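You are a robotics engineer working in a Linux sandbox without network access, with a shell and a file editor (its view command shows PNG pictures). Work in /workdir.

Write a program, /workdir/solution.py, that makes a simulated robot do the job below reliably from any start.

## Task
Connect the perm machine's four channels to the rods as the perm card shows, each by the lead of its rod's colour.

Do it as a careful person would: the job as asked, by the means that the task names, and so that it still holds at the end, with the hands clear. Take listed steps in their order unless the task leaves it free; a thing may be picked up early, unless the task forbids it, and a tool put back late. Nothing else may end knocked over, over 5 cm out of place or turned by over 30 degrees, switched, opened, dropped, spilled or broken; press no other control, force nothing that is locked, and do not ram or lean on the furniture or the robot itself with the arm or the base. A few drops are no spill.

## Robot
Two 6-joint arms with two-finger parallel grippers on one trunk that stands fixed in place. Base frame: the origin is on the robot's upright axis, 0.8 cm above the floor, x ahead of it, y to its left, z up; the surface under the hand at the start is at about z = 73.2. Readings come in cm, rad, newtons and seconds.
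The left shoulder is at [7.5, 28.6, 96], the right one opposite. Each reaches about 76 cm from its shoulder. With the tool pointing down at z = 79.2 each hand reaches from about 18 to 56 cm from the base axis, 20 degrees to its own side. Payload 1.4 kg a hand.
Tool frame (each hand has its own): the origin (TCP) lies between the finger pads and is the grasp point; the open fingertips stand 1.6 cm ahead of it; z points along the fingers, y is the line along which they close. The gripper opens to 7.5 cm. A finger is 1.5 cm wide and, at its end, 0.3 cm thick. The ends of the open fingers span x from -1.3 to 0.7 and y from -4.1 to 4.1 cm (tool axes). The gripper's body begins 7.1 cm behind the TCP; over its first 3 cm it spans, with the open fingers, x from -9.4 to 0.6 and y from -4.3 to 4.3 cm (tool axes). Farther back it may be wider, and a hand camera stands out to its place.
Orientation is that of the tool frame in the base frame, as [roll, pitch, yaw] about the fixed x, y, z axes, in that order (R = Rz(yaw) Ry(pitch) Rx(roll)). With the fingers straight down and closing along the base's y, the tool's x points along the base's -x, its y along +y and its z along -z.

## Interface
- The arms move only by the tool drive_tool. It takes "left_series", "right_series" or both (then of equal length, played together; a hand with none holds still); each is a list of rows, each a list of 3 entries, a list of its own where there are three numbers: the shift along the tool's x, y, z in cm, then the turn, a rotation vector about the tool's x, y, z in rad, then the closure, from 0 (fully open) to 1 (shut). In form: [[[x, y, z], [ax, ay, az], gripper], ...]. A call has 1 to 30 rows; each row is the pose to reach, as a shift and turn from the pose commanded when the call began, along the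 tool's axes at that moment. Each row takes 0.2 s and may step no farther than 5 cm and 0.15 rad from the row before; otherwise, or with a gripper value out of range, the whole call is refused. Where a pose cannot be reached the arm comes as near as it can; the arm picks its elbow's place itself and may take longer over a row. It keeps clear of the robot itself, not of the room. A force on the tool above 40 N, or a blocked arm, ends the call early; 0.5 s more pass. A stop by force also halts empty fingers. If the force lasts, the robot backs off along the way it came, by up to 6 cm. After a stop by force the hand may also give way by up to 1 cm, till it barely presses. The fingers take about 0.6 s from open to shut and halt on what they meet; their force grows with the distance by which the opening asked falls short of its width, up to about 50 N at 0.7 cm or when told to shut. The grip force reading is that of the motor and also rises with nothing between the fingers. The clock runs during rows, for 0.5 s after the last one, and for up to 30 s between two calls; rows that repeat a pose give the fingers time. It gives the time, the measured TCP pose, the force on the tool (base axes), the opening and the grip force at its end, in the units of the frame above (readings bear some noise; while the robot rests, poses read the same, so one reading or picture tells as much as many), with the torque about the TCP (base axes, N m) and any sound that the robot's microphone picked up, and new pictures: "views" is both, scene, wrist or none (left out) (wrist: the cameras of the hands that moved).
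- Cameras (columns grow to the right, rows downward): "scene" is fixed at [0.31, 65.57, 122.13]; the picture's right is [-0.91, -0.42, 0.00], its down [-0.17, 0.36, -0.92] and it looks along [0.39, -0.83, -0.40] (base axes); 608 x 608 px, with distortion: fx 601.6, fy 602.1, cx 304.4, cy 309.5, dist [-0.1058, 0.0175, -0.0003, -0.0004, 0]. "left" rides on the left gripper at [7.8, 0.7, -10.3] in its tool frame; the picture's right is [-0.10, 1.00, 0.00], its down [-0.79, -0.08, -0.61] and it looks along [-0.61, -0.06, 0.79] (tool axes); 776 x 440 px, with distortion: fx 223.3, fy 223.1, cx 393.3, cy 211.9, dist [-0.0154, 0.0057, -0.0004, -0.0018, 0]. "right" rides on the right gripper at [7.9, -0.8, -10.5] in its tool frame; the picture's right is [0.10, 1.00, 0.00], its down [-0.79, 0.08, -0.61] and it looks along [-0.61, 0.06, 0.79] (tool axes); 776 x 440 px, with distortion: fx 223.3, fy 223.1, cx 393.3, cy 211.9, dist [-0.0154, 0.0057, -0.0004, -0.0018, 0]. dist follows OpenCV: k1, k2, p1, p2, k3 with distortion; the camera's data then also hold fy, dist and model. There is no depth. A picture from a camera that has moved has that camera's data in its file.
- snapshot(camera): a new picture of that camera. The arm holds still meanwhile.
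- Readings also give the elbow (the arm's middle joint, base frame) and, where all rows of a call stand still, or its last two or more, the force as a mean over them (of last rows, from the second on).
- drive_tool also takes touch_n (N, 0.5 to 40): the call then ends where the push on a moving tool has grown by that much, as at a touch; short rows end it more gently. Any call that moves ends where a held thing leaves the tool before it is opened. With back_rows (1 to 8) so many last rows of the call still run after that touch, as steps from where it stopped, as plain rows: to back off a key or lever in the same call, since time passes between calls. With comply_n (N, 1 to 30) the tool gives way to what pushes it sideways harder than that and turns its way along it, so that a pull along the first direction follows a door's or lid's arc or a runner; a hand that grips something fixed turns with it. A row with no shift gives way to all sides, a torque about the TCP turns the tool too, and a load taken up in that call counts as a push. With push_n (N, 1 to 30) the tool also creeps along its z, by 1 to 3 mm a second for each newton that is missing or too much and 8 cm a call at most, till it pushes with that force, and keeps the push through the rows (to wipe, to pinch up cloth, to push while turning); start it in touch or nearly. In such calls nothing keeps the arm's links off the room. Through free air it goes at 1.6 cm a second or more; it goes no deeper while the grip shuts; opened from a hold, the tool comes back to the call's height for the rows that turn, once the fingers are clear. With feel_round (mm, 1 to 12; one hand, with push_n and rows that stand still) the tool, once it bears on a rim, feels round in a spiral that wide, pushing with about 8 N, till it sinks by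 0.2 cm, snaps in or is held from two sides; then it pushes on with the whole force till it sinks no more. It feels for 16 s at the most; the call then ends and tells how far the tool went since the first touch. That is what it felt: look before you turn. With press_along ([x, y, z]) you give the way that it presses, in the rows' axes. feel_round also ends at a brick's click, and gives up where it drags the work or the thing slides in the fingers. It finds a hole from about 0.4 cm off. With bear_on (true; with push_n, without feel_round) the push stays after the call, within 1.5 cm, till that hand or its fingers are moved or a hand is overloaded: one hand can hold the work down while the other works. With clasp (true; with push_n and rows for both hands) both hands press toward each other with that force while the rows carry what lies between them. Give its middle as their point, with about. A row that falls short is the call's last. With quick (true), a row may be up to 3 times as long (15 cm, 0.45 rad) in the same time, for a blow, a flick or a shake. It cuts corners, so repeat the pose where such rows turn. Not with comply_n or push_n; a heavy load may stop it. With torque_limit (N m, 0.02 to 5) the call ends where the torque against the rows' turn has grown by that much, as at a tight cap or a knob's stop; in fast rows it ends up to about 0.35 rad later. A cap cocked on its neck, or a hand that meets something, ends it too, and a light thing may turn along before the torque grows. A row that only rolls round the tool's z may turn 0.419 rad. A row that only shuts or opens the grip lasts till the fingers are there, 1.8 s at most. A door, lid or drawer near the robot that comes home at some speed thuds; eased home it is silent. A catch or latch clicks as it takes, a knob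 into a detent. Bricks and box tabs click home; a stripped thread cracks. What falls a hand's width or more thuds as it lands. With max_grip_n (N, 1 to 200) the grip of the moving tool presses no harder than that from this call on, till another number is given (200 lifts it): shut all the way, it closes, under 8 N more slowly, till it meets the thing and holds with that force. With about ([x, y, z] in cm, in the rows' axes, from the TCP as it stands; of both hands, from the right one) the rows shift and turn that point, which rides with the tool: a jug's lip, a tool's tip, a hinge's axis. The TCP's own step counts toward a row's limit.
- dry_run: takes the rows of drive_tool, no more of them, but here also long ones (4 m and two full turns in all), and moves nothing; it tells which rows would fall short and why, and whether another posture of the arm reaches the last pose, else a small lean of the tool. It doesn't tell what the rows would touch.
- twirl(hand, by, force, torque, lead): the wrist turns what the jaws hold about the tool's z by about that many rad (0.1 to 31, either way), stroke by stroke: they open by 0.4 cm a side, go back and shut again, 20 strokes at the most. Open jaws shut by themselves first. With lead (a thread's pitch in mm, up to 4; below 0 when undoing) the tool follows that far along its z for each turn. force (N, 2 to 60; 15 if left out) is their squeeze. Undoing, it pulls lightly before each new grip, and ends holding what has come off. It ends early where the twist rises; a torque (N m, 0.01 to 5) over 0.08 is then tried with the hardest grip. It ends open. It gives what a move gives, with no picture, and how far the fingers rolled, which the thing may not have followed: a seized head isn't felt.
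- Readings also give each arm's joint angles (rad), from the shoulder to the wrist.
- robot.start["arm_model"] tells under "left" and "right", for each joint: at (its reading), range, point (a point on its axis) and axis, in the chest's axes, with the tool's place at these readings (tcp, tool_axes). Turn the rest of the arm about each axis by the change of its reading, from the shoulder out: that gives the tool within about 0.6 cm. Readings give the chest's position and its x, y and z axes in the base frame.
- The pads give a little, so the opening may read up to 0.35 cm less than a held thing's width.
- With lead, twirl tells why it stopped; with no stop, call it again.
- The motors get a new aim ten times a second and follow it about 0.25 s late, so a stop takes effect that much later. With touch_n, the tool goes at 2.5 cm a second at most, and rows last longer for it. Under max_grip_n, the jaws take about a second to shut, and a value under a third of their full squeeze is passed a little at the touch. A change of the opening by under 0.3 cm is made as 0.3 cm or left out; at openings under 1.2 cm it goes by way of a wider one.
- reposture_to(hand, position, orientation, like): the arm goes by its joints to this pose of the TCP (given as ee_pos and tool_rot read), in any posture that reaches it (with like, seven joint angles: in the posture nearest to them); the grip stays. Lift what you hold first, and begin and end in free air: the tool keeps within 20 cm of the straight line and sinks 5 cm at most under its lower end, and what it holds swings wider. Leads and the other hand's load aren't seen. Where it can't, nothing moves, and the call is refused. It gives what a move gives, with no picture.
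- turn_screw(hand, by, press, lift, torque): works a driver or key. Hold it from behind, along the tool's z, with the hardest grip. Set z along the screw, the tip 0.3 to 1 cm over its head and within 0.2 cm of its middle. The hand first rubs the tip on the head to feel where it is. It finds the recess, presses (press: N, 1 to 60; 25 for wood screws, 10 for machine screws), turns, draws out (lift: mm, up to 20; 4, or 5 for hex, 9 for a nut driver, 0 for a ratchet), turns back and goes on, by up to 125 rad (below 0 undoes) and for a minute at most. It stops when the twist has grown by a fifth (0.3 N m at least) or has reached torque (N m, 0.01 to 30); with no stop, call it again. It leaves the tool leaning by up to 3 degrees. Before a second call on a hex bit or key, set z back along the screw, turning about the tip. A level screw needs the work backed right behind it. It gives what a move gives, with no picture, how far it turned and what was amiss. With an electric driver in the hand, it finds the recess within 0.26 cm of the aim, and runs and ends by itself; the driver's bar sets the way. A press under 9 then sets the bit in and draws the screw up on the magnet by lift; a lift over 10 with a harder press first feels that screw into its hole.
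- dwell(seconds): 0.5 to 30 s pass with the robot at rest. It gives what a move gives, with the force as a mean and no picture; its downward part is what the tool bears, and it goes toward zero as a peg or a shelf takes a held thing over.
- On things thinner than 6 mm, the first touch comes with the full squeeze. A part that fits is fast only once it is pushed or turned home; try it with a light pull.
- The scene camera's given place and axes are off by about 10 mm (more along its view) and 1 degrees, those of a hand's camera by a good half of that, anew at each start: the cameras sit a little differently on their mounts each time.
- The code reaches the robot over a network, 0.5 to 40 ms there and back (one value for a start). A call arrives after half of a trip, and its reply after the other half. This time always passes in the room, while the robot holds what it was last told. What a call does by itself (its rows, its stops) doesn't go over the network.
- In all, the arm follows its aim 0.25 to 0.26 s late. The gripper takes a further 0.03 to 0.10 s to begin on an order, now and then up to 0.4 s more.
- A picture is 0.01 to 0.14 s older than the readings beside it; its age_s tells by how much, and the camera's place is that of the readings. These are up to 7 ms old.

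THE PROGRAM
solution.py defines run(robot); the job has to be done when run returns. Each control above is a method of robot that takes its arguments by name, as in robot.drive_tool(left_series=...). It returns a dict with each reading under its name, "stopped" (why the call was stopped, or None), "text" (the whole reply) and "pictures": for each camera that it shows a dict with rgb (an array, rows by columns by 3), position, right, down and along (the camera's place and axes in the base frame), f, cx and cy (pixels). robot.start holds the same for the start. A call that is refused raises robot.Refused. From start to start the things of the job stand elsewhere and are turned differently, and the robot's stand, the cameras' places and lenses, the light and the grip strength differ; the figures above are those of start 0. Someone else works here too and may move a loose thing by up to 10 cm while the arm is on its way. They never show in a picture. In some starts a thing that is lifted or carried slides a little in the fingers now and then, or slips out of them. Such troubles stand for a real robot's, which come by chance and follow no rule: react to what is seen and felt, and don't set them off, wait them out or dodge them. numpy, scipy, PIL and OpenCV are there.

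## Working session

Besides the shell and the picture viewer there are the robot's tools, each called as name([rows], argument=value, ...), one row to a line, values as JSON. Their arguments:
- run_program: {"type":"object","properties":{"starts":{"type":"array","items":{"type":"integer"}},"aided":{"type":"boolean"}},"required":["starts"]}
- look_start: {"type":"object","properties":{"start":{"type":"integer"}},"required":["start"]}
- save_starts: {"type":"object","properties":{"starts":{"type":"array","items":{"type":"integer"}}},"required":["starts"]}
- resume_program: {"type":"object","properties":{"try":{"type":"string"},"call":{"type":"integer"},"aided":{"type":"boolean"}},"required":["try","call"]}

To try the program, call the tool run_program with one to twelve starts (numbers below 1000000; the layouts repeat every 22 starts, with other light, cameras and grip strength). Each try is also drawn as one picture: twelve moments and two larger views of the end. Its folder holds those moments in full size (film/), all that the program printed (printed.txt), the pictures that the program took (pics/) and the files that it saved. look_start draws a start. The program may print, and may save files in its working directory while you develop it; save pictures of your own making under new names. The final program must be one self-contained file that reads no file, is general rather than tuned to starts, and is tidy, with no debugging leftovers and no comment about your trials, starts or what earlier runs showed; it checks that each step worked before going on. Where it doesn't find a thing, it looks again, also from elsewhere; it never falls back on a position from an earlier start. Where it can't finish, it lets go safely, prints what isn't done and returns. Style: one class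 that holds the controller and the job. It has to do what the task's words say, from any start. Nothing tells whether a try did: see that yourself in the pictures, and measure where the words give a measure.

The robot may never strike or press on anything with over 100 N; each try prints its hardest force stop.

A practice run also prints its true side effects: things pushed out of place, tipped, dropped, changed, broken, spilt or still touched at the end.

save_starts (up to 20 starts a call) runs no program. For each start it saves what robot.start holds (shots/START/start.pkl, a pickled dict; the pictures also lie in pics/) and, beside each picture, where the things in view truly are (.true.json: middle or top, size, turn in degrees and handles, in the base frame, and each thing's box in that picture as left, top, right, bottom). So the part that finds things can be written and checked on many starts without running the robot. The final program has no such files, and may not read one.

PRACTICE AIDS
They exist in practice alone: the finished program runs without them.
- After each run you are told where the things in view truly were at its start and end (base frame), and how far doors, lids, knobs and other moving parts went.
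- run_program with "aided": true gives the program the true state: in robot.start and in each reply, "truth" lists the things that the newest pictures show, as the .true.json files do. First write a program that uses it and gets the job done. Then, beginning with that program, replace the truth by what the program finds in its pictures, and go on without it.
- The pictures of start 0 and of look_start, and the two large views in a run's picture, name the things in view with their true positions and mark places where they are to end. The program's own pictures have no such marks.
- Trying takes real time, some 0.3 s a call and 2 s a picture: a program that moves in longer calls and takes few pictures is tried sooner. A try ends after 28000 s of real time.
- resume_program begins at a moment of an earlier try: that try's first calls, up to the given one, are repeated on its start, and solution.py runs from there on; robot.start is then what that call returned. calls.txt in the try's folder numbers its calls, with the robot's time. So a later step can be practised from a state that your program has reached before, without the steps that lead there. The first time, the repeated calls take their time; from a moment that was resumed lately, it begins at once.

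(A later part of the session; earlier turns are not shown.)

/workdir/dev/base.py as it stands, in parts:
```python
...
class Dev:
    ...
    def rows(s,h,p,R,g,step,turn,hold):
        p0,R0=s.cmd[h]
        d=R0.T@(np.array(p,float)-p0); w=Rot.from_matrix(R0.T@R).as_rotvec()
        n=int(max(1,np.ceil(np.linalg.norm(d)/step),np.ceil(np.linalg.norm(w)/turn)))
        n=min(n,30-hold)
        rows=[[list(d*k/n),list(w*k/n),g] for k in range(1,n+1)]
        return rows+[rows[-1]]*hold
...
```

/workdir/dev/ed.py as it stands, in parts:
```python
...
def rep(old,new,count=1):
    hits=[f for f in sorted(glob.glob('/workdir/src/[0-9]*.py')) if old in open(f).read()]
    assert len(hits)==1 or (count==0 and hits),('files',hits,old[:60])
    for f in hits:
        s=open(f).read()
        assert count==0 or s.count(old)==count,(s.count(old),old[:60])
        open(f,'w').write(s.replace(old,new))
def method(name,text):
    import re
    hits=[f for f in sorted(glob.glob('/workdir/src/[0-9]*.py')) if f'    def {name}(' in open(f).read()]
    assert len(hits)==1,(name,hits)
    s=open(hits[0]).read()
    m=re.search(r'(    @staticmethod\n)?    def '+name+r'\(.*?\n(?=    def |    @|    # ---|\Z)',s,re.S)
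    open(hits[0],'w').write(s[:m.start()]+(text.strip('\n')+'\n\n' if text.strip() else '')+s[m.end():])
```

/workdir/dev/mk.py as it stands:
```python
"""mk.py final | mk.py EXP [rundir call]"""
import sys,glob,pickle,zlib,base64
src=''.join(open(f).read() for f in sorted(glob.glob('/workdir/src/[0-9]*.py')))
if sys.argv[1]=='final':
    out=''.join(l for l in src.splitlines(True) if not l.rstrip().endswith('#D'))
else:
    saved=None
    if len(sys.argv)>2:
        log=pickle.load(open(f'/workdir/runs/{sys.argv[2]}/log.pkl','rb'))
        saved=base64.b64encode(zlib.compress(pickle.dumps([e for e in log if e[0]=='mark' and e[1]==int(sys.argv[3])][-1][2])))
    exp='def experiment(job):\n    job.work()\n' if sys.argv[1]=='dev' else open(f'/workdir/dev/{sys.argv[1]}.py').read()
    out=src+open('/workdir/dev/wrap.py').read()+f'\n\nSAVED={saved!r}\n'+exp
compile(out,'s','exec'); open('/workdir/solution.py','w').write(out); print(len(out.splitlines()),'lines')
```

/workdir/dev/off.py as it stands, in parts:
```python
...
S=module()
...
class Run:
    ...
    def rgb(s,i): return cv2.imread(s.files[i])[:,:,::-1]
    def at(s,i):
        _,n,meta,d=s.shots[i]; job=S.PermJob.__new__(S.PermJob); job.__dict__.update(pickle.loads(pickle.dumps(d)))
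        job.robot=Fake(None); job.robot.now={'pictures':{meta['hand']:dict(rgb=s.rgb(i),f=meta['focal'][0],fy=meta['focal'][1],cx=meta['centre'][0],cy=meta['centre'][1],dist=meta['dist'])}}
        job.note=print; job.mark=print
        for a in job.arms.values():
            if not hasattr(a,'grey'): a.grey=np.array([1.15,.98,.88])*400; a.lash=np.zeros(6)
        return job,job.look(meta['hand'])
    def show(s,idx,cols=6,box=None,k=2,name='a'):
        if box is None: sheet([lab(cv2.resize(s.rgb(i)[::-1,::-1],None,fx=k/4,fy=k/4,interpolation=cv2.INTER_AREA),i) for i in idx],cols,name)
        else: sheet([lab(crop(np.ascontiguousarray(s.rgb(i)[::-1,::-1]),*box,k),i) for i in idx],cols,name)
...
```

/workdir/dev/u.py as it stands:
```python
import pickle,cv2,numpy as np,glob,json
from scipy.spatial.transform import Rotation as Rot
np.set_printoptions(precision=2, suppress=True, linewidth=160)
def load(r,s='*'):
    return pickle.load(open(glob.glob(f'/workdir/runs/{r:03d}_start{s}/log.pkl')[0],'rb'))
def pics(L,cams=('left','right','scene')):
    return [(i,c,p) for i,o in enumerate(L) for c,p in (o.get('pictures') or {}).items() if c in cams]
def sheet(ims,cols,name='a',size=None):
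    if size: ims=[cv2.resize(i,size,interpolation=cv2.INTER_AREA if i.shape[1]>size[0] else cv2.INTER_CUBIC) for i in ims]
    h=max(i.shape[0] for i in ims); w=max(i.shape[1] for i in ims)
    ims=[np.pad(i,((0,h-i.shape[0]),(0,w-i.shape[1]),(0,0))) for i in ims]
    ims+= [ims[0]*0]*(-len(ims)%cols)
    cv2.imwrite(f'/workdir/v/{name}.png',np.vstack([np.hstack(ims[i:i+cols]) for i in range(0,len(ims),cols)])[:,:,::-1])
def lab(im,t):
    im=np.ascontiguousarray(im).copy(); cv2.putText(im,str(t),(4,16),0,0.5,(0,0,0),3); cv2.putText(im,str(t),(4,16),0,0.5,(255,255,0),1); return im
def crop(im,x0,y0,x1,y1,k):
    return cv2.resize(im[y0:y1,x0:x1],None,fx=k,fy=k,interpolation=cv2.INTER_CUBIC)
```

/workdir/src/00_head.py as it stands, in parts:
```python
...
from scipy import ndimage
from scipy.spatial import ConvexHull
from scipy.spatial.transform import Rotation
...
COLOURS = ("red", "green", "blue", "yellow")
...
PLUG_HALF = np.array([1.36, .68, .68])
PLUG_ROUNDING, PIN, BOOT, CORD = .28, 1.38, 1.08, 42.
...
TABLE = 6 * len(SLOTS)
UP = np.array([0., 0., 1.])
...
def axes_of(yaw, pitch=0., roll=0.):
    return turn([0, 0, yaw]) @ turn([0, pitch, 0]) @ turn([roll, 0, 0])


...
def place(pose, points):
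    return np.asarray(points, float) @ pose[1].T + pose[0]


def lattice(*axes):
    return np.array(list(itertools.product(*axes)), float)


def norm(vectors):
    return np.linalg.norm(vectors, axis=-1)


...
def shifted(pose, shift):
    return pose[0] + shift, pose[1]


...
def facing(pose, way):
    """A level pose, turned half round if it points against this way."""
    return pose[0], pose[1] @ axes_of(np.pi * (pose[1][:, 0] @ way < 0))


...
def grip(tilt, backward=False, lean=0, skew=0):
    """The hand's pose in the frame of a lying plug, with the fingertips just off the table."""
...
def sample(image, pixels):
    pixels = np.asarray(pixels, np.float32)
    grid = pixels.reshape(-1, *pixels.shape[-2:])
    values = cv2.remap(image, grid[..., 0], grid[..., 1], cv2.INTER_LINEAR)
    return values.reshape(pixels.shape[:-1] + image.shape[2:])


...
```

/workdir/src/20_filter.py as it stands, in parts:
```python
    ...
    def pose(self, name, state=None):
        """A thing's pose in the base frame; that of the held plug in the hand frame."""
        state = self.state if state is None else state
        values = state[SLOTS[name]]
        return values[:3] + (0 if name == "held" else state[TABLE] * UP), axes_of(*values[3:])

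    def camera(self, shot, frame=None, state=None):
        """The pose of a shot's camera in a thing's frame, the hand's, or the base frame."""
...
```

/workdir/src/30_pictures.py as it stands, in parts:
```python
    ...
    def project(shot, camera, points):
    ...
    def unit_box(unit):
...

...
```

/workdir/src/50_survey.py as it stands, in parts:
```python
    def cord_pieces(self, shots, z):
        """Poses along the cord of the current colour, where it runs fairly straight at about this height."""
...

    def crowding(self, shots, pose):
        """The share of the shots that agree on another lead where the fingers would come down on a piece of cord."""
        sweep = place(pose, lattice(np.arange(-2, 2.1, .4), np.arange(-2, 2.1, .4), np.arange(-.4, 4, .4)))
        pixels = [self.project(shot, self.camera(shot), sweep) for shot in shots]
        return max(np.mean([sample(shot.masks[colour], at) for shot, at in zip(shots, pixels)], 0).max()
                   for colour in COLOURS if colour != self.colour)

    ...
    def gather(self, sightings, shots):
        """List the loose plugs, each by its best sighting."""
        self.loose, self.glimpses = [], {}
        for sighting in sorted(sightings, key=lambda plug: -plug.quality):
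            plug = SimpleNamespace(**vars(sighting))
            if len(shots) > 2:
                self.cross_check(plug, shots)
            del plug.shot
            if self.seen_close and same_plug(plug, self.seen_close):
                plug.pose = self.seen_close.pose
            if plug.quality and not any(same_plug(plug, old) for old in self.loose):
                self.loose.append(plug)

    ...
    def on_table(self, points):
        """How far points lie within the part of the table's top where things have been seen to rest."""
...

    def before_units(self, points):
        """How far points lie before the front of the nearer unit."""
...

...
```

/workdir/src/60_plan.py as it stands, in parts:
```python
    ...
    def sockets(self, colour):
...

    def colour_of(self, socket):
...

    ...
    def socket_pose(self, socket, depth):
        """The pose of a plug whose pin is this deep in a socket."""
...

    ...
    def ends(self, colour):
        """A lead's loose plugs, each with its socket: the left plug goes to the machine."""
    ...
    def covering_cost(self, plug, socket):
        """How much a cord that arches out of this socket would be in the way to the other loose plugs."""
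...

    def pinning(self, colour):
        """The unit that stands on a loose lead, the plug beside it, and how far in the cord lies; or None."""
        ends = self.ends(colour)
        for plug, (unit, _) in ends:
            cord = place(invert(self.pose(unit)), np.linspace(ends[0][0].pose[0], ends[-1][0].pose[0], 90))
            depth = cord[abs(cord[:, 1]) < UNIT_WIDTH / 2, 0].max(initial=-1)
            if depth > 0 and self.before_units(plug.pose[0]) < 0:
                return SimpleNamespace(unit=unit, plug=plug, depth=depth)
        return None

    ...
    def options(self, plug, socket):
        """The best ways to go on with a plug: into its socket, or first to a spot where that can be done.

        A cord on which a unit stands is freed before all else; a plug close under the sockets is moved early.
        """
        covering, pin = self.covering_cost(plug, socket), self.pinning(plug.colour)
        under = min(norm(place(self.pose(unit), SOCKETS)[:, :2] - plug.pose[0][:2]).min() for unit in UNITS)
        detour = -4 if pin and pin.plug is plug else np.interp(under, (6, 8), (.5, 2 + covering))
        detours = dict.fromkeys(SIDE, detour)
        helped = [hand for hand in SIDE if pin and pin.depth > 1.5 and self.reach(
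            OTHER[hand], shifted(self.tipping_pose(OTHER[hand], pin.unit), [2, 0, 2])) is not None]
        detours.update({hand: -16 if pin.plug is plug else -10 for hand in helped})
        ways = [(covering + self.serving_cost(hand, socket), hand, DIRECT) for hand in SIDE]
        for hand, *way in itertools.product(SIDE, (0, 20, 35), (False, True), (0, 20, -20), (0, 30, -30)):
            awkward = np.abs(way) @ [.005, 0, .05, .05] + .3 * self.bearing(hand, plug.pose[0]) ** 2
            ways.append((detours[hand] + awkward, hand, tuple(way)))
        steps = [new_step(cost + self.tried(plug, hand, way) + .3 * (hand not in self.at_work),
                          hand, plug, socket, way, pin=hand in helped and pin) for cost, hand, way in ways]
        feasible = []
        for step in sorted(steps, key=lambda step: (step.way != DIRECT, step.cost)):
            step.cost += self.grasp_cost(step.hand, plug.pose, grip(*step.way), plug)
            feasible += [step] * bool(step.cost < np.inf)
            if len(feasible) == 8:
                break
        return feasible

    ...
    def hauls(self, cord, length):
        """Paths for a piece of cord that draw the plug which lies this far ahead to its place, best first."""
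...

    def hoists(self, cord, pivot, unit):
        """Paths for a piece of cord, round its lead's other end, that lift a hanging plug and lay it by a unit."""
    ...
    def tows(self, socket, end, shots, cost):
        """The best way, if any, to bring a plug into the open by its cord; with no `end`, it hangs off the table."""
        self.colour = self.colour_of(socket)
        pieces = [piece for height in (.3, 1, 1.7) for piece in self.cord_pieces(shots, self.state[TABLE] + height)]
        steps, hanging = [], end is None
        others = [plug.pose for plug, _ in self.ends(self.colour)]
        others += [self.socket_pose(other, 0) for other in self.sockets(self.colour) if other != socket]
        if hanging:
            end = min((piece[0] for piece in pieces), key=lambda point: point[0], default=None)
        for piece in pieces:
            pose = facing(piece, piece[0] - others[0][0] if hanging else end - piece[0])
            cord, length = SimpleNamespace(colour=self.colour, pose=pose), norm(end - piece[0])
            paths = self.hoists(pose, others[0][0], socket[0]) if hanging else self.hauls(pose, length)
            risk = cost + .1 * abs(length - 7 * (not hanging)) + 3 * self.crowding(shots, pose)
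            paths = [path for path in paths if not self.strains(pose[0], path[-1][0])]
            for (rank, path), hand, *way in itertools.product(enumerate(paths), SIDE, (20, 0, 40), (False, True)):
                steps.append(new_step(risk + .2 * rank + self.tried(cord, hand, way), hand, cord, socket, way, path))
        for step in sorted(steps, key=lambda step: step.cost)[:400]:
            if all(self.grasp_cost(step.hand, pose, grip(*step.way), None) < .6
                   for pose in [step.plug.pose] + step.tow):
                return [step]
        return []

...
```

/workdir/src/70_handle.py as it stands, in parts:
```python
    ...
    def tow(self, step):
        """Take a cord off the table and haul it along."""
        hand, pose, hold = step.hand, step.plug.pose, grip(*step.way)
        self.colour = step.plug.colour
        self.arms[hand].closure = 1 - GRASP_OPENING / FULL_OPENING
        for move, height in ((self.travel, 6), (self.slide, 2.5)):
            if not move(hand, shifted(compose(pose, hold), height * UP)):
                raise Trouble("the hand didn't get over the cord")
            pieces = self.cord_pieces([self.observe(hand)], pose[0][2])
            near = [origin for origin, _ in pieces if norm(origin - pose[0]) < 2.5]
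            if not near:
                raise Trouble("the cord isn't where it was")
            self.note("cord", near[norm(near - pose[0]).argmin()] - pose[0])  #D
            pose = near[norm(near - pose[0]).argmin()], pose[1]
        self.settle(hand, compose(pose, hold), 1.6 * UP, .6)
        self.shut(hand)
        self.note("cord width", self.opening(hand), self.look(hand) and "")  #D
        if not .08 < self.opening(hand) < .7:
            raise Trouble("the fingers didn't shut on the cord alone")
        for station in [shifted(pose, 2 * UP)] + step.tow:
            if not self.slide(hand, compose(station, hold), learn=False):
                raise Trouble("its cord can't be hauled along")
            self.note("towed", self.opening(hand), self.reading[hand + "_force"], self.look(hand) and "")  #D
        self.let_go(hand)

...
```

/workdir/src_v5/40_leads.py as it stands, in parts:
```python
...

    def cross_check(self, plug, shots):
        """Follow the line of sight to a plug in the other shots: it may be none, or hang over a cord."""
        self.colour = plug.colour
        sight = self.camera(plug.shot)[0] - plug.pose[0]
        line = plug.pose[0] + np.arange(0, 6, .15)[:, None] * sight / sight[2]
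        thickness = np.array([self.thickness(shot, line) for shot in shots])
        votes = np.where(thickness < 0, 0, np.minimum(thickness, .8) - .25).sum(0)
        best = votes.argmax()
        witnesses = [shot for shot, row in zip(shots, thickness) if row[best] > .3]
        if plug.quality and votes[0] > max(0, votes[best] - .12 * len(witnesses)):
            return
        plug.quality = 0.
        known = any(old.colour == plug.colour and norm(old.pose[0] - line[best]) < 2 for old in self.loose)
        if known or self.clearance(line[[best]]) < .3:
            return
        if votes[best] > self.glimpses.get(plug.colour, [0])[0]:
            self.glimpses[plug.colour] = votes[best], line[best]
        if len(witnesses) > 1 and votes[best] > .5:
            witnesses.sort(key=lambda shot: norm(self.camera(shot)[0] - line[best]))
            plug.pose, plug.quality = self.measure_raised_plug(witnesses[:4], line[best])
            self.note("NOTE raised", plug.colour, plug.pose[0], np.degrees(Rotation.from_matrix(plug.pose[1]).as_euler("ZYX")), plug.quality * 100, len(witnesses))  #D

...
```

```bash
cd /workdir; cp -r src src_v6; grep -c "NOTE tow" runs/*/notes.txt | grep -v ":0"; grep -B1 "NOTE tow" runs/0[12]*/notes.txt runs/03[0-7]*/notes.txt | grep STEP | cut -c1-170 | head -40; cat dev/ed.py
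```

```text
runs/025_start240/notes.txt:2
runs/026_start87/notes.txt:2
runs/028_start76/notes.txt:28
runs/029_start76/notes.txt:1
runs/032_start329/notes.txt:1
runs/038_start353/notes.txt:17
runs/025_start240/notes.txt-[c350 p24 673s] STEP ('green', 'right', [40, False]) ('machine', 1) 1.61 [38.93 -7.54 73.58] (array([ 31.64, -19.31,  73.58]), 58)
runs/025_start240/notes.txt-[c391 p41 760s] STEP ('green', 'right', [20, False]) ('machine', 1) 2.89 [ 35.18 -12.45  73.59] (array([ 31.52, -23.67,  73.59]), 72)
runs/026_start87/notes.txt-[c436 p156 850s] STEP ('green', 'left', [40, True]) ('machine', 1) 3.04 [ 46.32 -10.6   74.16] (array([ 38.67, -13.54,  74.16]), 161)
runs/026_start87/notes.txt-[c481 p174 948s] STEP ('green', 'right', [40, True]) ('machine', 1) 3.40 [ 46.73 -10.34  74.14] (array([ 38.66, -11.06,  74.14]), 175)
runs/028_start76/notes.txt-[c341 p20 663s] STEP ('yellow', 'right', [20, True]) ('holder', 3) -1.72 [31.3  -8.19 75.37] (array([ 41.94, -18.51,  75.37]), -115)
runs/028_start76/notes.txt-[c370 p31 726s] STEP ('yellow', 'right', [0, True]) ('holder', 3) -1.99 [ 29.76 -10.77  75.38] (array([ 41.93, -20.69,  75.38]), -112)
runs/028_start76/notes.txt-[c399 p42 789s] STEP ('yellow', 'right', [40, True]) ('holder', 3) -1.40 [32.31 -9.87 75.38] (array([ 41.92, -18.01,  75.38]), -116)
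runs/028_start76/notes.txt-[c428 p53 854s] STEP ('yellow', 'right', [0, True]) ('holder', 3) -0.79 [ 28.37 -11.97  74.72] (array([ 41.9 , -22.34,  74.72]), -111)
runs/028_start76/notes.txt-[c457 p64 918s] STEP ('yellow', 'right', [0, True]) ('holder', 3) -1.20 [33.76 -8.75 74.73] (array([ 41.9 , -16.22,  74.73]), -119)
runs/028_start76/notes.txt-[c486 p75 981s] STEP ('yellow', 'right', [20, True]) ('holder', 3) 0.24 [ 35.74 -10.19  75.44] (array([ 41.89, -14.87,  75.44]), -122)
runs/028_start76/notes.txt-[c515 p86 1041s] STEP ('yellow', 'right', [20, True]) ('holder', 3) -1.72 [ 29.02 -13.59  75.45] (array([ 41.89, -22.39,  75.45]), -111)
runs/028_start76/notes.txt-[c543 p97 1101s] STEP ('yellow', 'right', [0, True]) ('holder', 3) 0.28 [ 27.99 -13.81  74.76] (array([ 41.89, -23.36,  74.76]), -110)
runs/028_start76/notes.txt-[c572 p108 1166s] STEP ('yellow', 'right', [20, True]) ('holder', 3) -0.20 [ 29.35 -12.68  75.47] (array([ 41.89, -21.72,  75.47]), -111)
runs/028_start76/notes.txt-[c600 p119 1227s] STEP ('yellow', 'right', [40, True]) ('holder', 3) 0.36 [ 33.27 -11.02  75.48] (array([ 41.89, -17.53,  75.48]), -117)
runs/028_start76/notes.txt-[c664 p143 1377s] STEP ('yellow', 'right', [20, True]) ('holder', 3) 0.36 [ 34.15 -11.02  75.52] (array([ 41.89, -16.72,  75.52]), -118)
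runs/028_start76/notes.txt-[c744 p173 1539s] STEP ('yellow', 'right', [0, True]) ('holder', 3) 0.86 [ 34.46 -10.65  75.53] (array([ 41.86, -16.24,  75.53]), -119)
runs/028_start76/notes.txt-[c773 p184 1600s] STEP ('yellow', 'left', [0, False]) ('holder', 3) 0.09 [ 32.78 -10.68  75.54] (array([ 35.86, -12.61,  75.54]), -145)
runs/028_start76/notes.txt-[c801 p194 1660s] STEP ('yellow', 'right', [20, True]) ('holder', 3) 1.48 [ 29.05 -12.36  75.53] (array([ 41.86, -21.82,  75.53]), -111)
runs/028_start76/notes.txt-[c828 p205 1714s] STEP ('yellow', 'right', [0, True]) ('holder', 3) 2.36 [ 28.36 -12.5   74.84] (array([ 41.86, -22.49,  74.84]), -110)
runs/028_start76/notes.txt-[c857 p216 1776s] STEP ('yellow', 'right', [0, True]) ('holder', 3) 2.08 [ 34.09 -10.29  75.54] (array([ 41.86, -16.43,  75.54]), -119)
runs/028_start76/notes.txt-[c886 p227 1837s] STEP ('yellow', 'right', [40, True]) ('holder', 3) 2.25 [ 33.08 -10.31  75.54] (array([ 41.85, -17.37,  75.54]), -117)
runs/028_start76/notes.txt-[c915 p238 1899s] STEP ('yellow', 'left', [0, True]) ('holder', 3) 0.51 [ 32.71 -10.56  75.55] (array([ 35.85, -12.62,  75.55]), -145)
runs/028_start76/notes.txt-[c941 p248 1951s] STEP ('yellow', 'right', [0, True]) ('holder', 3) 3.35 [ 28.08 -11.53  74.83] (array([ 41.85, -22.38,  74.83]), -111)
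runs/028_start76/notes.txt-[c969 p259 2007s] STEP ('yellow', 'right', [20, True]) ('holder', 3) 3.78 [35.21 -9.6  75.54] (array([ 41.85, -15.07,  75.54]), -122)
runs/028_start76/notes.txt-[c998 p270 2067s] STEP ('yellow', 'left', [0, False]) ('holder', 3) 1.78 [32.41 -9.99 75.54] (array([ 35.85, -12.73,  75.54]), -145)
runs/028_start76/notes.txt-[c1026 p280 2128s] STEP ('yellow', 'right', [40, True]) ('holder', 3) 4.27 [ 33.48 -10.19  75.54] (array([ 41.85, -16.95,  75.54]), -118)
runs/028_start76/notes.txt-[c1054 p291 2184s] STEP ('yellow', 'right', [0, True]) ('holder', 3) 4.87 [34.33 -9.83 75.54] (array([ 41.85, -16.  ,  75.54]), -120)
runs/028_start76/notes.txt-[c1083 p302 2245s] STEP ('yellow', 'right', [40, True]) ('holder', 3) 1.14 [37.43 -8.86 74.85] (array([ 41.85, -12.51,  74.85]), -128)
runs/028_start76/notes.txt-[c1112 p313 2305s] STEP ('yellow', 'right', [40, True]) ('holder', 3) 2.49 [37.18 -8.82 74.85] (array([ 41.85, -12.75,  74.85]), -128)
runs/028_start76/notes.txt-[c1141 p324 2365s] STEP ('yellow', 'right', [20, True]) ('holder', 3) 3.60 [37.66 -8.55 74.85] (array([ 41.85, -12.11,  74.85]), -130)
runs/028_start76/notes.txt-[c1170 p335 2425s] STEP ('yellow', 'right', [20, True]) ('holder', 3) 3.84 [ 29.45 -12.63  75.55] (array([ 41.85, -21.56,  75.55]), -111)
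runs/028_start76/notes.txt-[c1198 p346 2484s] STEP ('yellow', 'right', [20, True]) ('holder', 3) 5.04 [ 29.38 -12.58  75.56] (array([ 41.84, -21.61,  75.56]), -111)
runs/029_start76/notes.txt-[c310 p6 589s] STEP ('yellow', 'right', [0, True]) ('holder', 3) -1.71 [27.9  -9.34 74.08] None
runs/032_start329/notes.txt-[c156 p54 366s] STEP ('green', 'right', [20, False]) ('machine', 1) -2.84 [ 42.75 -30.38  73.57] None
import glob
def rep(old,new,count=1):
    hits=[f for f in sorted(glob.glob('/workdir/src/[0-9]*.py')) if old in open(f).read()]
    assert len(hits)==1 or (count==0 and hits),('files',hits,old[:60])
    for f in hits:
        s=open(f).read()
        assert count==0 or s.count(old)==count,(s.count(old),old[:60])
        open(f,'w').write(s.replace(old,new))
def method(name,text):
    import re
    hits=[f for f in sorted(glob.glob('/workdir/src/[0-9]*.py')) if f'    def {name}(' in open(f).read()]
    assert len(hits)==1,(name,hits)
    s=open(hits[0]).read()
    m=re.search(r'(    @staticmethod\n)?    def '+name+r'\(.*?\n(?=    def |    @|    # ---|\Z)',s,re.S)
    open(hits[0],'w').write(s[:m.start()]+(text.strip('\n')+'\n\n' if text.strip() else '')+s[m.end():])
```

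```bash
cd /workdir/dev; cat > p41.py <<'EOF'
from ed import *
rep('''            del plug.shot
''','''            plug.beneath = self.overlying(plug.shot, plug.pose) - {plug.colour}
            del plug.shot
''')
rep('''    def cross_check(self, plug, shots):''','''    def overlying(self, shot, pose):
        """The colours that show along a plug and the first stretch of its cord."""
        pixels = self.project(shot, self.camera(shot), place(pose, lattice(np.arange(-5, 2.8, .15), [0], [0])))
        return {colour for colour in COLOURS if sample(shot.masks[colour], pixels).sum() > 1.5}

    def cross_check(self, plug, shots):''')
rep('''    def pinning(self, colour):''','''    def burdened(self, plug):
        """Whether another lead lies across a plug so that its own plug would be carried along."""
        return any(other.colour in plug.beneath and norm(other.pose[0] - plug.pose[0]) < 16 for other in self.loose)

    def pinning(self, colour):''')
rep('''        covering, pin = self.covering_cost(plug, socket), self.pinning(plug.colour)''','''        covering, pin = self.covering_cost(plug, socket) + 5 * self.burdened(plug), self.pinning(plug.colour)''')
EOF
python p41.py; cat > t41.py <<'EOF'
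from off import *
import re,sys
ims=[];n=0
for d in sorted(glob.glob('/workdir/runs/03[0-28]_start*')):
    m=re.search(r'(\d+)_start(\d+)',d); r=Run(int(m[1]),m[2])
    L=open(d+'/notes.txt').read().splitlines()
    for a,l in zip(L,L[1:]):
        if '] STEP' in l and '] scan' in a and ', (' in l.split('STEP')[1][:28]:
            i=int(re.search(r' p(\d+)',l)[1]); k=int(a.split('scan ')[1].split()[0])
            job,shot=r.at(i-k+1)
            col=re.search(r"\('(\w+)'",l)[1]; pos=np.array(re.search(r'\[([-\d. ]+)\] (None|\()',l)[1].split(),float)
            loose=[(c,np.array([float(x),float(y),pos[2]]),np.radians(float(h))) for c,x,y,h in re.findall(r'(\w)\(([-\d.]+),([-\d.]+),([-\d]+)\)',a)]
            me=[p for p in loose if p[0]==col[0] and np.linalg.norm(p[1]-pos)<1]
            if not me: continue
            n+=1
            ov=job.overlying(shot,(pos,S.axes_of(me[0][2])))-{col}
            if any(c[0]==p[0] and np.linalg.norm(p[1]-pos)<16 for c in ov for p in loose):
                u=job.project(shot,job.camera(shot),pos).astype(int)
                im=np.pad(r.rgb(i-k+1),((90,90),(90,90),(0,0)))[u[1]:u[1]+180,u[0]:u[0]+180][::-1,::-1]
                ims.append(lab(cv2.resize(im,None,fx=1.5,fy=1.5),f'{m[1]}/{m[2]} p{i} {col[0]} {"D" if "(45" in l else "s"}'))
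print(n,len(ims)); sheet(ims,5,'a')
EOF
python t41.py
```

```text
258 7
```

View /workdir/v/a.png

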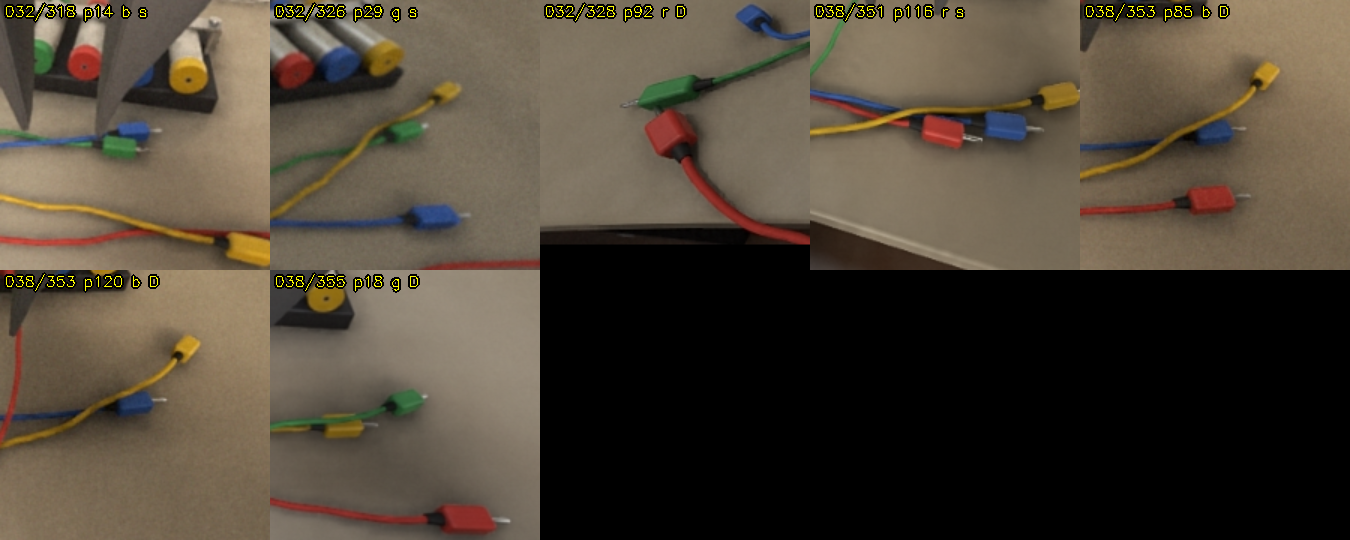

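```bash
cd /workdir/dev; cat > p42.py <<'EOF'
from ed import *
method('overlying','''
    def overlying(self, shot, plug):
        """The colours of the leads that hide part of a plug or of the first stretch of its cord."""
        along, across = np.arange(-6, PLUG_HALF[0], .15), np.arange(-10, 11) / 10
        strip = place(plug.pose, lattice(along, across, [0])).reshape(len(along), -1, 3)
        shown = {colour: sample(mask, self.project(shot, self.camera(shot), strip))
                 for colour, mask in shot.masks.items()}
        hidden = (shown.pop(plug.colour).sum(1) < 2.5) | (along > -PLUG_HALF[0])
        return {colour for colour, rows in shown.items() if rows[hidden][:, across == 0].sum() > 1.5}
''')
rep("self.overlying(plug.shot, plug.pose) - {plug.colour}","self.overlying(plug.shot, plug)")
EOF
python p42.py; sed -i 's/ov=job.overlying(shot,(pos,S.axes_of(me\[0\]\[2\])))-{col}/ov=job.overlying(shot,S.SimpleNamespace(colour=col,pose=(pos,S.axes_of(me[0][2]))))/' t41.py; python t41.py
```

```text
258 8
```

View /workdir/v/a.png

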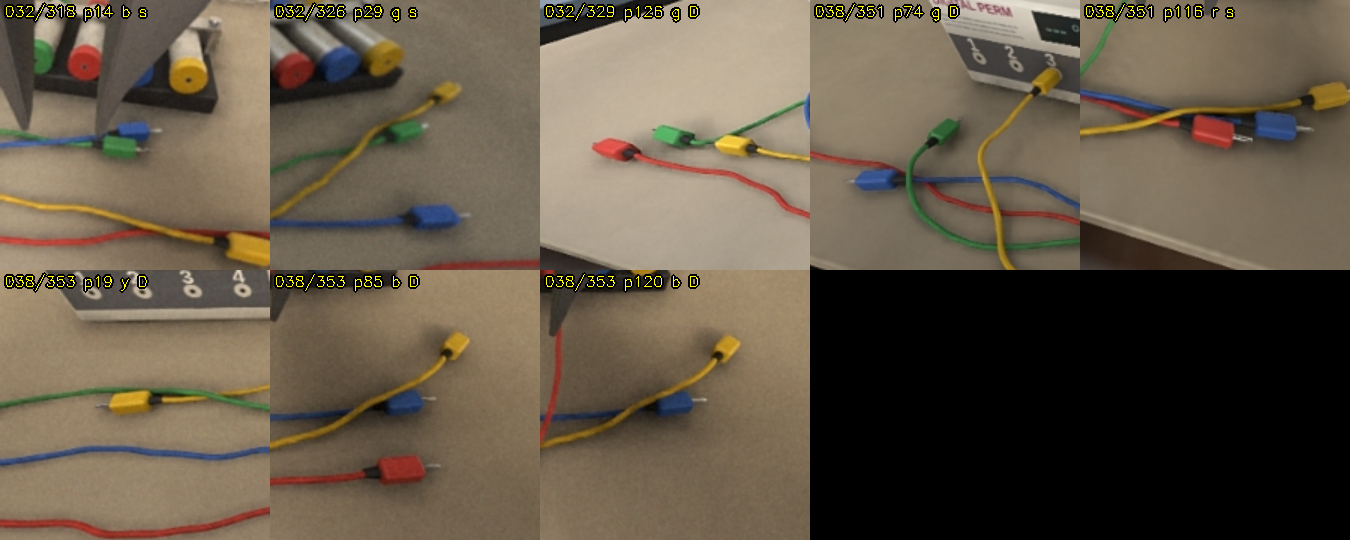

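```bash
cd /workdir/dev; cat > p43.py <<'EOF'
from ed import *
rep("np.arange(-6, PLUG_HALF[0], .15)","np.arange(-5.2, PLUG_HALF[0], .15)")
rep("plug.pose[0]) < 16 for other in self.loose","plug.pose[0]) < 13 for other in self.loose")
rep("from scipy.spatial import ConvexHull","from scipy.sparse import csgraph\nfrom scipy.spatial import ConvexHull")
rep('''    def crowding(self, shots, pose):''','''    @staticmethod
    def cord_tail(pieces, start):
        """The last place where a cord shows, going along it from one end."""
        points = np.array([start] + [origin for origin, _ in pieces])
        tree = csgraph.minimum_spanning_tree(norm(points[:, None] - points)).toarray()
        tree[1:, 1:] *= tree[1:, 1:] < 7
        along = csgraph.shortest_path(tree, directed=False, indices=0)
        return points[np.where(along < np.inf, along, 0).argmax()]

    def crowding(self, shots, pose):''')
EOF
python p43.py; cat > t43.py <<'EOF'
from off import *
ims=[]
for run,st,idx,col,sock in ((38,353,range(145,153),'yellow',('holder',3)),(29,76,range(0,7),'yellow',('holder',3)),(32,329,range(47,55),'green',('machine',1)),(28,76,range(24,32),'yellow',('holder',3))):
    r=Run(run,st); shots=[r.at(i)[1] for i in idx]; job=r.at(idx[-1]+1)[0]; job.colour=col
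    pieces=[p for h in (.3,1,1.7) for p in job.cord_pieces(shots,job.state[S.TABLE]+h)]
    others=[p.pose for p,_ in job.ends(col)]+[job.socket_pose(o,0) for o in job.sockets(col) if o!=sock]
    t=job.cord_tail(pieces,others[0][0]); print(run,len(pieces),others[0][0],t,job.before_units(t),job.on_table(t[None]))
    im=np.full((400,500,3),255,np.uint8); px=lambda p:(int(200-p[1]*6),int(400-(p[0]-10)*6))
    for p in pieces: cv2.circle(im,px(p[0]),2,(int((p[0][2]-job.state[S.TABLE])*140),0,0),-1)
    for u in S.UNITS: cv2.polylines(im,[cv2.convexHull(np.array([px(q) for q in S.place(job.pose(u),job.unit_box(u))]))],True,(0,0,0))
    cv2.circle(im,px(t),6,(0,0,255),2); cv2.circle(im,px(others[0][0]),6,(0,200,0),2); ims.append(lab(im,run))
sheet(ims,2,'a')
EOF
python t43.py
```

```text
38 68 [45.03  4.83 76.91] [ 39.41 -16.69  74.52] 11.232513073518469 [7.45]
29 20 [48.93 -3.66 77.81] [27.9  -9.31 74.08] 23.654630028019735 [-6.69]
32 58 [ 42.7  -32.99  73.2 ] [ 48.29 -18.93  73.57] 3.27519439348535 [13.49]
28 10 [48.93 -3.68 77.71] [ 30.48 -10.54  75.38] 21.05607788739645 [-4.16]
```

View /workdir/v/a.png

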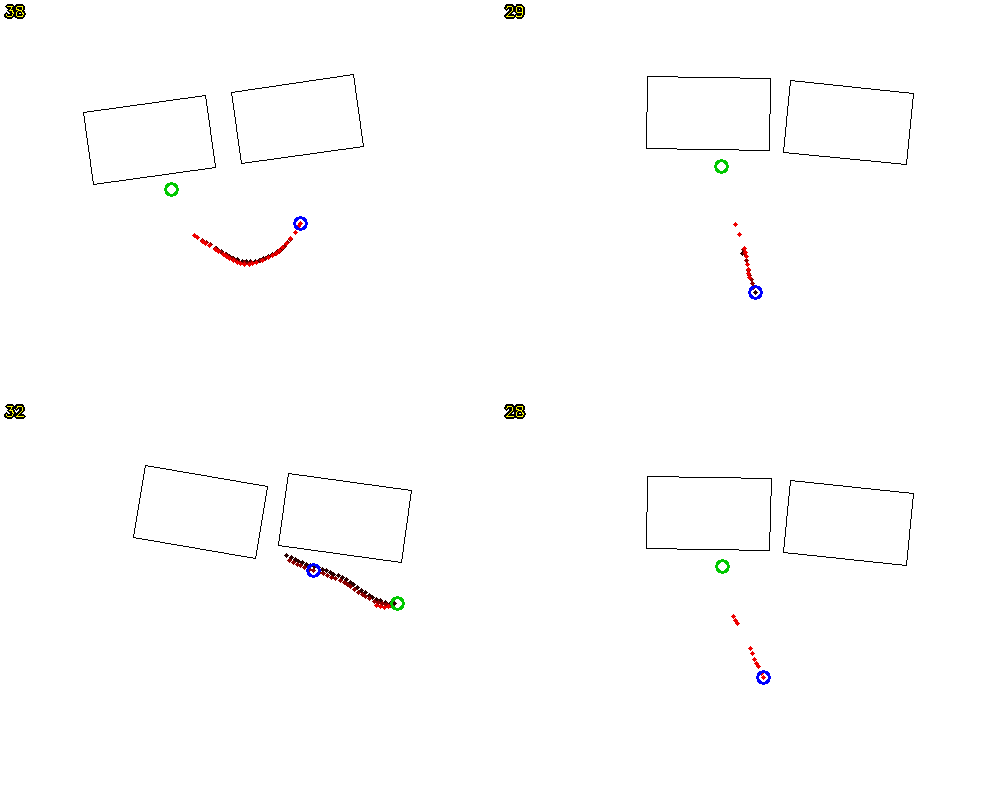

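```bash
cd /workdir/dev; cat > p44.py <<'EOF'
from ed import *
rep("from scipy.sparse import csgraph\n","")
method('cord_tail','''
    def hidden_end(self, pieces, start):
        """Where an unseen plug may be, going by its cord from the other end; None if that leaves the table."""
        points = np.array([origin for origin, _ in pieces])
        tail = points[norm(points - start).argmax()]
        behind = points[abs(norm(points - tail) - 4) < 2]
        way = (tail - (behind.mean(0) if len(behind) else start)) * [1, 1, 0]
        return tail + 7 * way / norm(way) if self.on_table(tail[None])[0] > 2.5 else None
''')
rep('''        """The best way, if any, to bring a plug into the open by its cord; with no `end`, it hangs off the table."""
        self.colour = self.colour_of(socket)
        pieces = [piece for height in (.3, 1, 1.7) for piece in self.cord_pieces(shots, self.state[TABLE] + height)]
        steps, hanging = [], end is None
        others = [plug.pose for plug, _ in self.ends(self.colour)]
        others += [self.socket_pose(other, 0) for other in self.sockets(self.colour) if other != socket]
        if hanging:
            end = min((piece[0] for piece in pieces), key=lambda point: point[0], default=None)
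        for piece in pieces:
            pose = facing(piece, piece[0] - others[0][0] if hanging else end - piece[0])
            cord, length = SimpleNamespace(colour=self.colour, pose=pose), norm(end - piece[0])
            paths = self.hoists(pose, others[0][0], socket[0]) if hanging else self.hauls(pose, length)
''','''        """The best way, if any, to bring a plug into the open by its cord; `end` is where it was seen, or None."""
        self.colour = self.colour_of(socket)
        others = [plug.pose for plug, _ in self.ends(self.colour)]
        others += [self.socket_pose(other, 0) for other in self.sockets(self.colour) if other != socket]
        start = others[0][0]
        pieces = [piece for height in (.3, 1, 1.7) for piece in self.cord_pieces(shots, self.state[TABLE] + height)
                  if norm(piece[0] - start) < CORD + 3]
        if pieces and end is None:
            end = self.hidden_end(pieces, start)
        steps, hanging = [], end is None
        if hanging:
            end = min((piece[0] for piece in pieces), key=lambda point: point[0], default=None)
        for piece in pieces:
            pose = facing(piece, piece[0] - start if hanging else end - piece[0])
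            cord, length = SimpleNamespace(colour=self.colour, pose=pose), norm(end - piece[0])
            paths = self.hoists(pose, start, socket[0]) if hanging else self.hauls(pose, length)
''')
rep('''        hand, pose, hold = step.hand, step.plug.pose, grip(*step.way)
''','''        hand, pose = step.hand, step.plug.pose
        hold = shifted(grip(*step.way), -np.clip(pose[0][2] - self.state[TABLE] - .4, 0, 1) * UP)
''')
rep("np.arange(-.4, 4, .4)))","np.arange(-.8, 4, .4)))")
EOF
python p44.py; cat e_one.py; echo 'def experiment(job):
    job.wire(); job.finish()' > e_go.py; python mk.py e_go 038_start353 433
```

```text
def experiment(job):
    for _ in range(1):
        job.mark("step")
        step = job.next_step(False)
        try:
            job.perform(step)
        except Trouble as t:
            job.note("TROUBLE", t); job.recover(step)
1954 lines
```

resume_program(try="038_start353", call=433)

```text
start 353: the program ran to its end; ended at 1236 s after 250 calls; force stops 1, the hardest at 40 N; side effects: none; picture: runs/039_start353/film.png
truly, at the start (base frame, cm): red lead middle [28.6, -1.0, 73.6]; red plug middle [24.9, 22.0, 74.0], turned -171.0 degrees; red plug middle [32.2, -24.1, 74.0], turned -171.0 degrees; blue lead middle [34.0, -4.5, 73.6]; blue plug middle [30.3, 18.5, 74.0], turned -171.0 degrees; blue plug middle [37.4, -27.5, 74.0], turned -171.0 degrees; yellow lead middle [44.7, -15.7, 73.8]; yellow plug middle [36.9, 6.0, 74.1], turned -155.0 degrees; yellow plug middle [53.1, -37.1, 74.0], turned -160.0 degrees; green lead middle [39.3, 1.2, 73.7]; green plug middle [33.6, 23.6, 74.0], turned -160.0 degrees; green plug middle [45.0, -21.3, 74.3], turned -161.0 degrees; perm machine middle [52.9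, 7.7, 79.2], turned -83.0 degrees; perm rod holder middle [56.0, -17.1, 76.7], turned -83.0 degrees
truly, at the end (base frame, cm): red lead middle [42.8, -13.8, 77.8]; red plug middle [46.6, -0.3, 77.5], turned 97.0 degrees; red plug middle [48.3, -13.4, 77.5], turned -83.0 degrees; blue lead middle [38.4, -2.3, 75.1]; blue plug middle [44.9, 14.0, 77.5], turned 97.0 degrees; blue plug middle [48.9, -18.1, 77.5], turned -83.0 degrees; yellow lead middle [37.8, -10.5, 75.3]; yellow plug middle [46.1, 4.5, 77.5], turned 97.0 degrees; yellow plug middle [49.5, -22.9, 77.6], turned -83.0 degrees; green lead middle [35.0, -1.3, 75.2]; green plug middle [45.5, 9.2, 77.5], turned 97.0 degrees; green plug middle [47.7, -8.6, 77.5], turned -83.0 degrees
The yellow lead: the holder doesn't show.
The yellow lead: the holder doesn't show.
The yellow lead: the holder doesn't show.
The blue lead: the plug sticks in its socket without a snap.
Done: the four channels are connected to the rods as the card shows.
seated 8 steps 18 ssssssss [1.32 1.29 1.3  1.26 1.29 1.21 1.25 1.19]
```

```bash
cd /workdir/runs/039_start353; grep -E "STEP|TROUBLE|STOP|NOTE|towed|cord|REFIT|scan|SOUND" notes.txt | cut -c1-200 | head -50
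```

```text
[c450 p7 802s] scan 8  ['machine']
[c450 p7 802s] STEP ('yellow', 'left', [20, False]) ('holder', 3) -0.73 [ 34.69 -12.83  73.82] None
[c450 p7 802s] NOTE tow
[c452 p8 806s] cord [-0.06 -0.01 -0.  ]
[c454 p9 808s] cord [-0.05  0.11  0.  ]
[c460 p10 816s] cord width 0.22 
[c462 p11 818s] towed 0.22 [-1.7, 0.4, -3.5] 
[c464 p12 822s] towed 0.22 [2.8, -4.6, -1.9] 
[c466 p13 824s] towed 0.22 [2.2, -0.7, 2.7] 
[c470 p14 831s] scan 1 y(44.8,-14.5,-17) ['machine', 'holder']
[c470 p14 831s] STEP ('yellow', 'right', (45, False, 0, 0)) ('holder', 3) 0.75 [ 44.77 -14.46  73.47] None
[c488 p20 864s] TROUBLE the holder doesn't show
[c513 p30 923s] scan 4 y(43.2,-28.2,-27) ['machine', 'holder']
[c513 p30 923s] STEP ('yellow', 'right', (20, False, 20, 0)) ('holder', 3) 2.65 [ 43.17 -28.2   73.47] (array([ 36.  , -11.08,  73.5 ]), -20)
[c532 p34 956s] scan 1 y(35.8,-11.1,-16) ['machine', 'holder']
[c532 p34 956s] STEP ('yellow', 'right', (45, False, 0, 0)) ('holder', 3) 0.31 [ 35.79 -11.08  73.47] None
[c552 p40 988s] TROUBLE the holder doesn't show
[c569 p46 1028s] scan 4 y(35.1,-5.3,37) ['machine', 'holder']
[c569 p46 1028s] STEP ('yellow', 'right', (45, False, 0, 0)) ('holder', 3) 0.10 [35.08 -5.25 73.59] None
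[c584 p51 1053s] TROUBLE the holder doesn't show
[c593 p53 1079s] STEP ('blue', 'right', (45, False, 0, 0)) ('holder', 2) 3.33 [ 43.27 -24.76  76.97] None
[c593 p53 1079s] NOTE push again 0.67
[c617 p61 1118s] STOP stopped in row 5 (right hand): the arm was blocked; the commanded pose is now the measured one []
[c619 p62 1122s] STOP stopped in row 14 (right hand): the arm was blocked; the commanded pose is now the measured one []
[c621 p63 1125s] STOP stopped in row 12 (right hand): the force on the tool passed its limit at 40 N (the readings are from after the stop); the commanded pose is now the measured one []
[c624 p64 1128s] TROUBLE the plug sticks in its socket without a snap
[c637 p69 1156s] NOTE relax [-0.01  0.   -0.03  0.05 -0.   -0.03]
[c640 p70 1159s] scan 4 y(32.4,-0.9,44) ['machine', 'holder']
[c640 p70 1159s] STEP ('yellow', 'right', (45, False, 0, 0)) ('holder', 3) 0.17 [32.38 -0.92 73.66] None
[c672 p82 1212s] SOUND {'heard': 'snap'}
```

```bash
cd /workdir/dev; sed -n '/c470 p14 831s\] STEP/,/c513/p;/c532 p34 956s\] STEP/,/c553/p' ../runs/039_start353/notes.txt | cut -c1-170 | head -50; python -c "
from off import *
r=Run(39,353); r.show([13,14,17,18,19,20,34,37,38,39,40,51],3,k=2.4)"
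```

```text
[c470 p14 831s] STEP ('yellow', 'right', (45, False, 0, 0)) ('holder', 3) 0.75 [ 44.77 -14.46  73.47] None
[c473 p15 842s] hover [0.16 0.12 0.  ] 1.78
[c473 p15 842s] finger place 0.00 0
[c475 p16 845s] plug 25 0.96 1.51 [ 44.79 -14.31   0.76  -0.26   0.09   0.  ]
[c476 p16 847s] settle [-0.05 -0.09 -0.15]
[c480 p16 852s] width 1.29 57.10
[c482 p17 854s] held 40 0.69 0.69 [ 0.29  0.02 -1.55 -0.    0.91 -0.  ] 1.29
[c484 p18 860s] held 34 0.81 0.81 [ 0.3   0.03 -1.55  0.    0.87  0.  ] 1.29
[c484 p18 860s] line up [-3.2   0.66  2.89]
[c486 p19 862s] held 40 0.80 0.80 [ 0.28  0.03 -1.56  0.    0.88  0.  ] 1.29
[c486 p19 862s] line up [-1.86  0.11  0.07]
[c488 p20 864s] TROUBLE the holder doesn't show
[c492 p20 877s] MARK step
[c495 p21 885s] depth ('machine', 0) 46 0.76 1.00 0.30 [ 0.13 -0.01 -0.01]
[c495 p21 885s] depth ('machine', 1) 49 0.84 0.98 0.10 [0.11 0.02 0.  ]
[c495 p21 885s] depth ('machine', 2) 53 0.92 0.98 0.10 [0.11 0.01 0.  ]
[c495 p21 885s] depth ('machine', 3) 61 0.84 0.97 0.10 [ 0.09 -0.06  0.01]
[c505 p26 909s] depth ('holder', 0) 38 0.97 0.58 0.00 [0.04 0.02 0.02]
[c505 p26 909s] depth ('holder', 1) 40 0.82 0.96 0.20 [ 0.13 -0.   -0.01]
[c505 p26 909s] depth ('holder', 2) 20 0.80 0.59 -0.10 [-0.03  0.03  0.  ]
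[c505 p26 909s] depth ('holder', 3) 34 0.29 0.67 0.40 [ 0.57 -0.1   0.01]
[c513 p30 923s] scan 4 y(43.2,-28.2,-27) ['machine', 'holder']
[c532 p34 956s] STEP ('yellow', 'right', (45, False, 0, 0)) ('holder', 3) 0.31 [ 35.79 -11.08  73.47] None
[c534 p35 961s] hover [ 0.18 -0.15  0.02] 0.52
[c534 p35 961s] finger place 0.00 0
[c536 p36 963s] plug 27 1.00 2.86 [ 35.81 -11.17   0.79  -0.28   0.07  -0.  ]
[c537 p36 966s] settle [-0.05  0.15  0.17]
[c539 p36 969s] settle [-0.1  -0.04 -0.13]
[c543 p36 974s] width 1.29 56.60
[c545 p37 976s] held 33 0.90 0.90 [ 0.35  0.01 -1.55  0.    0.82 -0.  ] 1.29
[c548 p38 984s] held 33 0.82 0.82 [ 0.35  0.03 -1.56  0.01  0.83 -0.  ] 1.29
[c548 p38 984s] line up [-3.48  0.23  2.53]
[c550 p39 986s] held 39 0.96 0.96 [ 0.32  0.04 -1.58  0.01  0.85 -0.  ] 1.29
[c550 p39 986s] line up [-1.75 -0.06 -0.21]
[c552 p40 988s] TROUBLE the holder doesn't show
[c557 p40 1003s] MARK step
[c559 p41 1008s] depth ('machine', 0) 45 0.80 1.00 0.30 [ 0.15 -0.02 -0.01]
[c559 p41 1008s] depth ('machine', 1) 48 0.87 0.98 0.10 [0.1  0.01 0.  ]
[c559 p41 1008s] depth ('machine', 2) 52 0.92 0.98 0.10 [0.1  0.01 0.  ]
[c559 p41 1008s] depth ('machine', 3) 60 0.92 0.99 0.10 [ 0.08 -0.03  0.01]
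[c561 p42 1014s] depth ('holder', 0) 43 0.84 0.81 -0.10 [ 0.05 -0.    0.03]
[c561 p42 1014s] depth ('holder', 1) 50 0.74 0.96 -0.20 [-0.2   0.07  0.02]
[c561 p42 1014s] depth ('holder', 2) 47 0.81 0.89 -0.40 [-0.47  0.08  0.  ]
[c561 p42 1014s] depth ('holder', 3) 56 0.12 0.19 -0.50 [-0.6   0.01 -0.  ]
[c569 p46 1028s] scan 4 y(35.1,-5.3,37) ['machine', 'holder']
[c569 p46 1028s] STEP ('yellow', 'right', (45, False, 0, 0)) ('holder', 3) 0.10 [35.08 -5.25 73.59] None
[c571 p47 1034s] hover [ 0.26  0.31 -0.05] -6.06
[c571 p47 1034s] finger place 0.00 0
[c573 p48 1036s] plug 34 0.65 3.44 [35.15 -5.12  0.87  0.56 -0.01  0.11]
[c574 p48 1038s] settle [-0.17 -0.15 -0.11]
```

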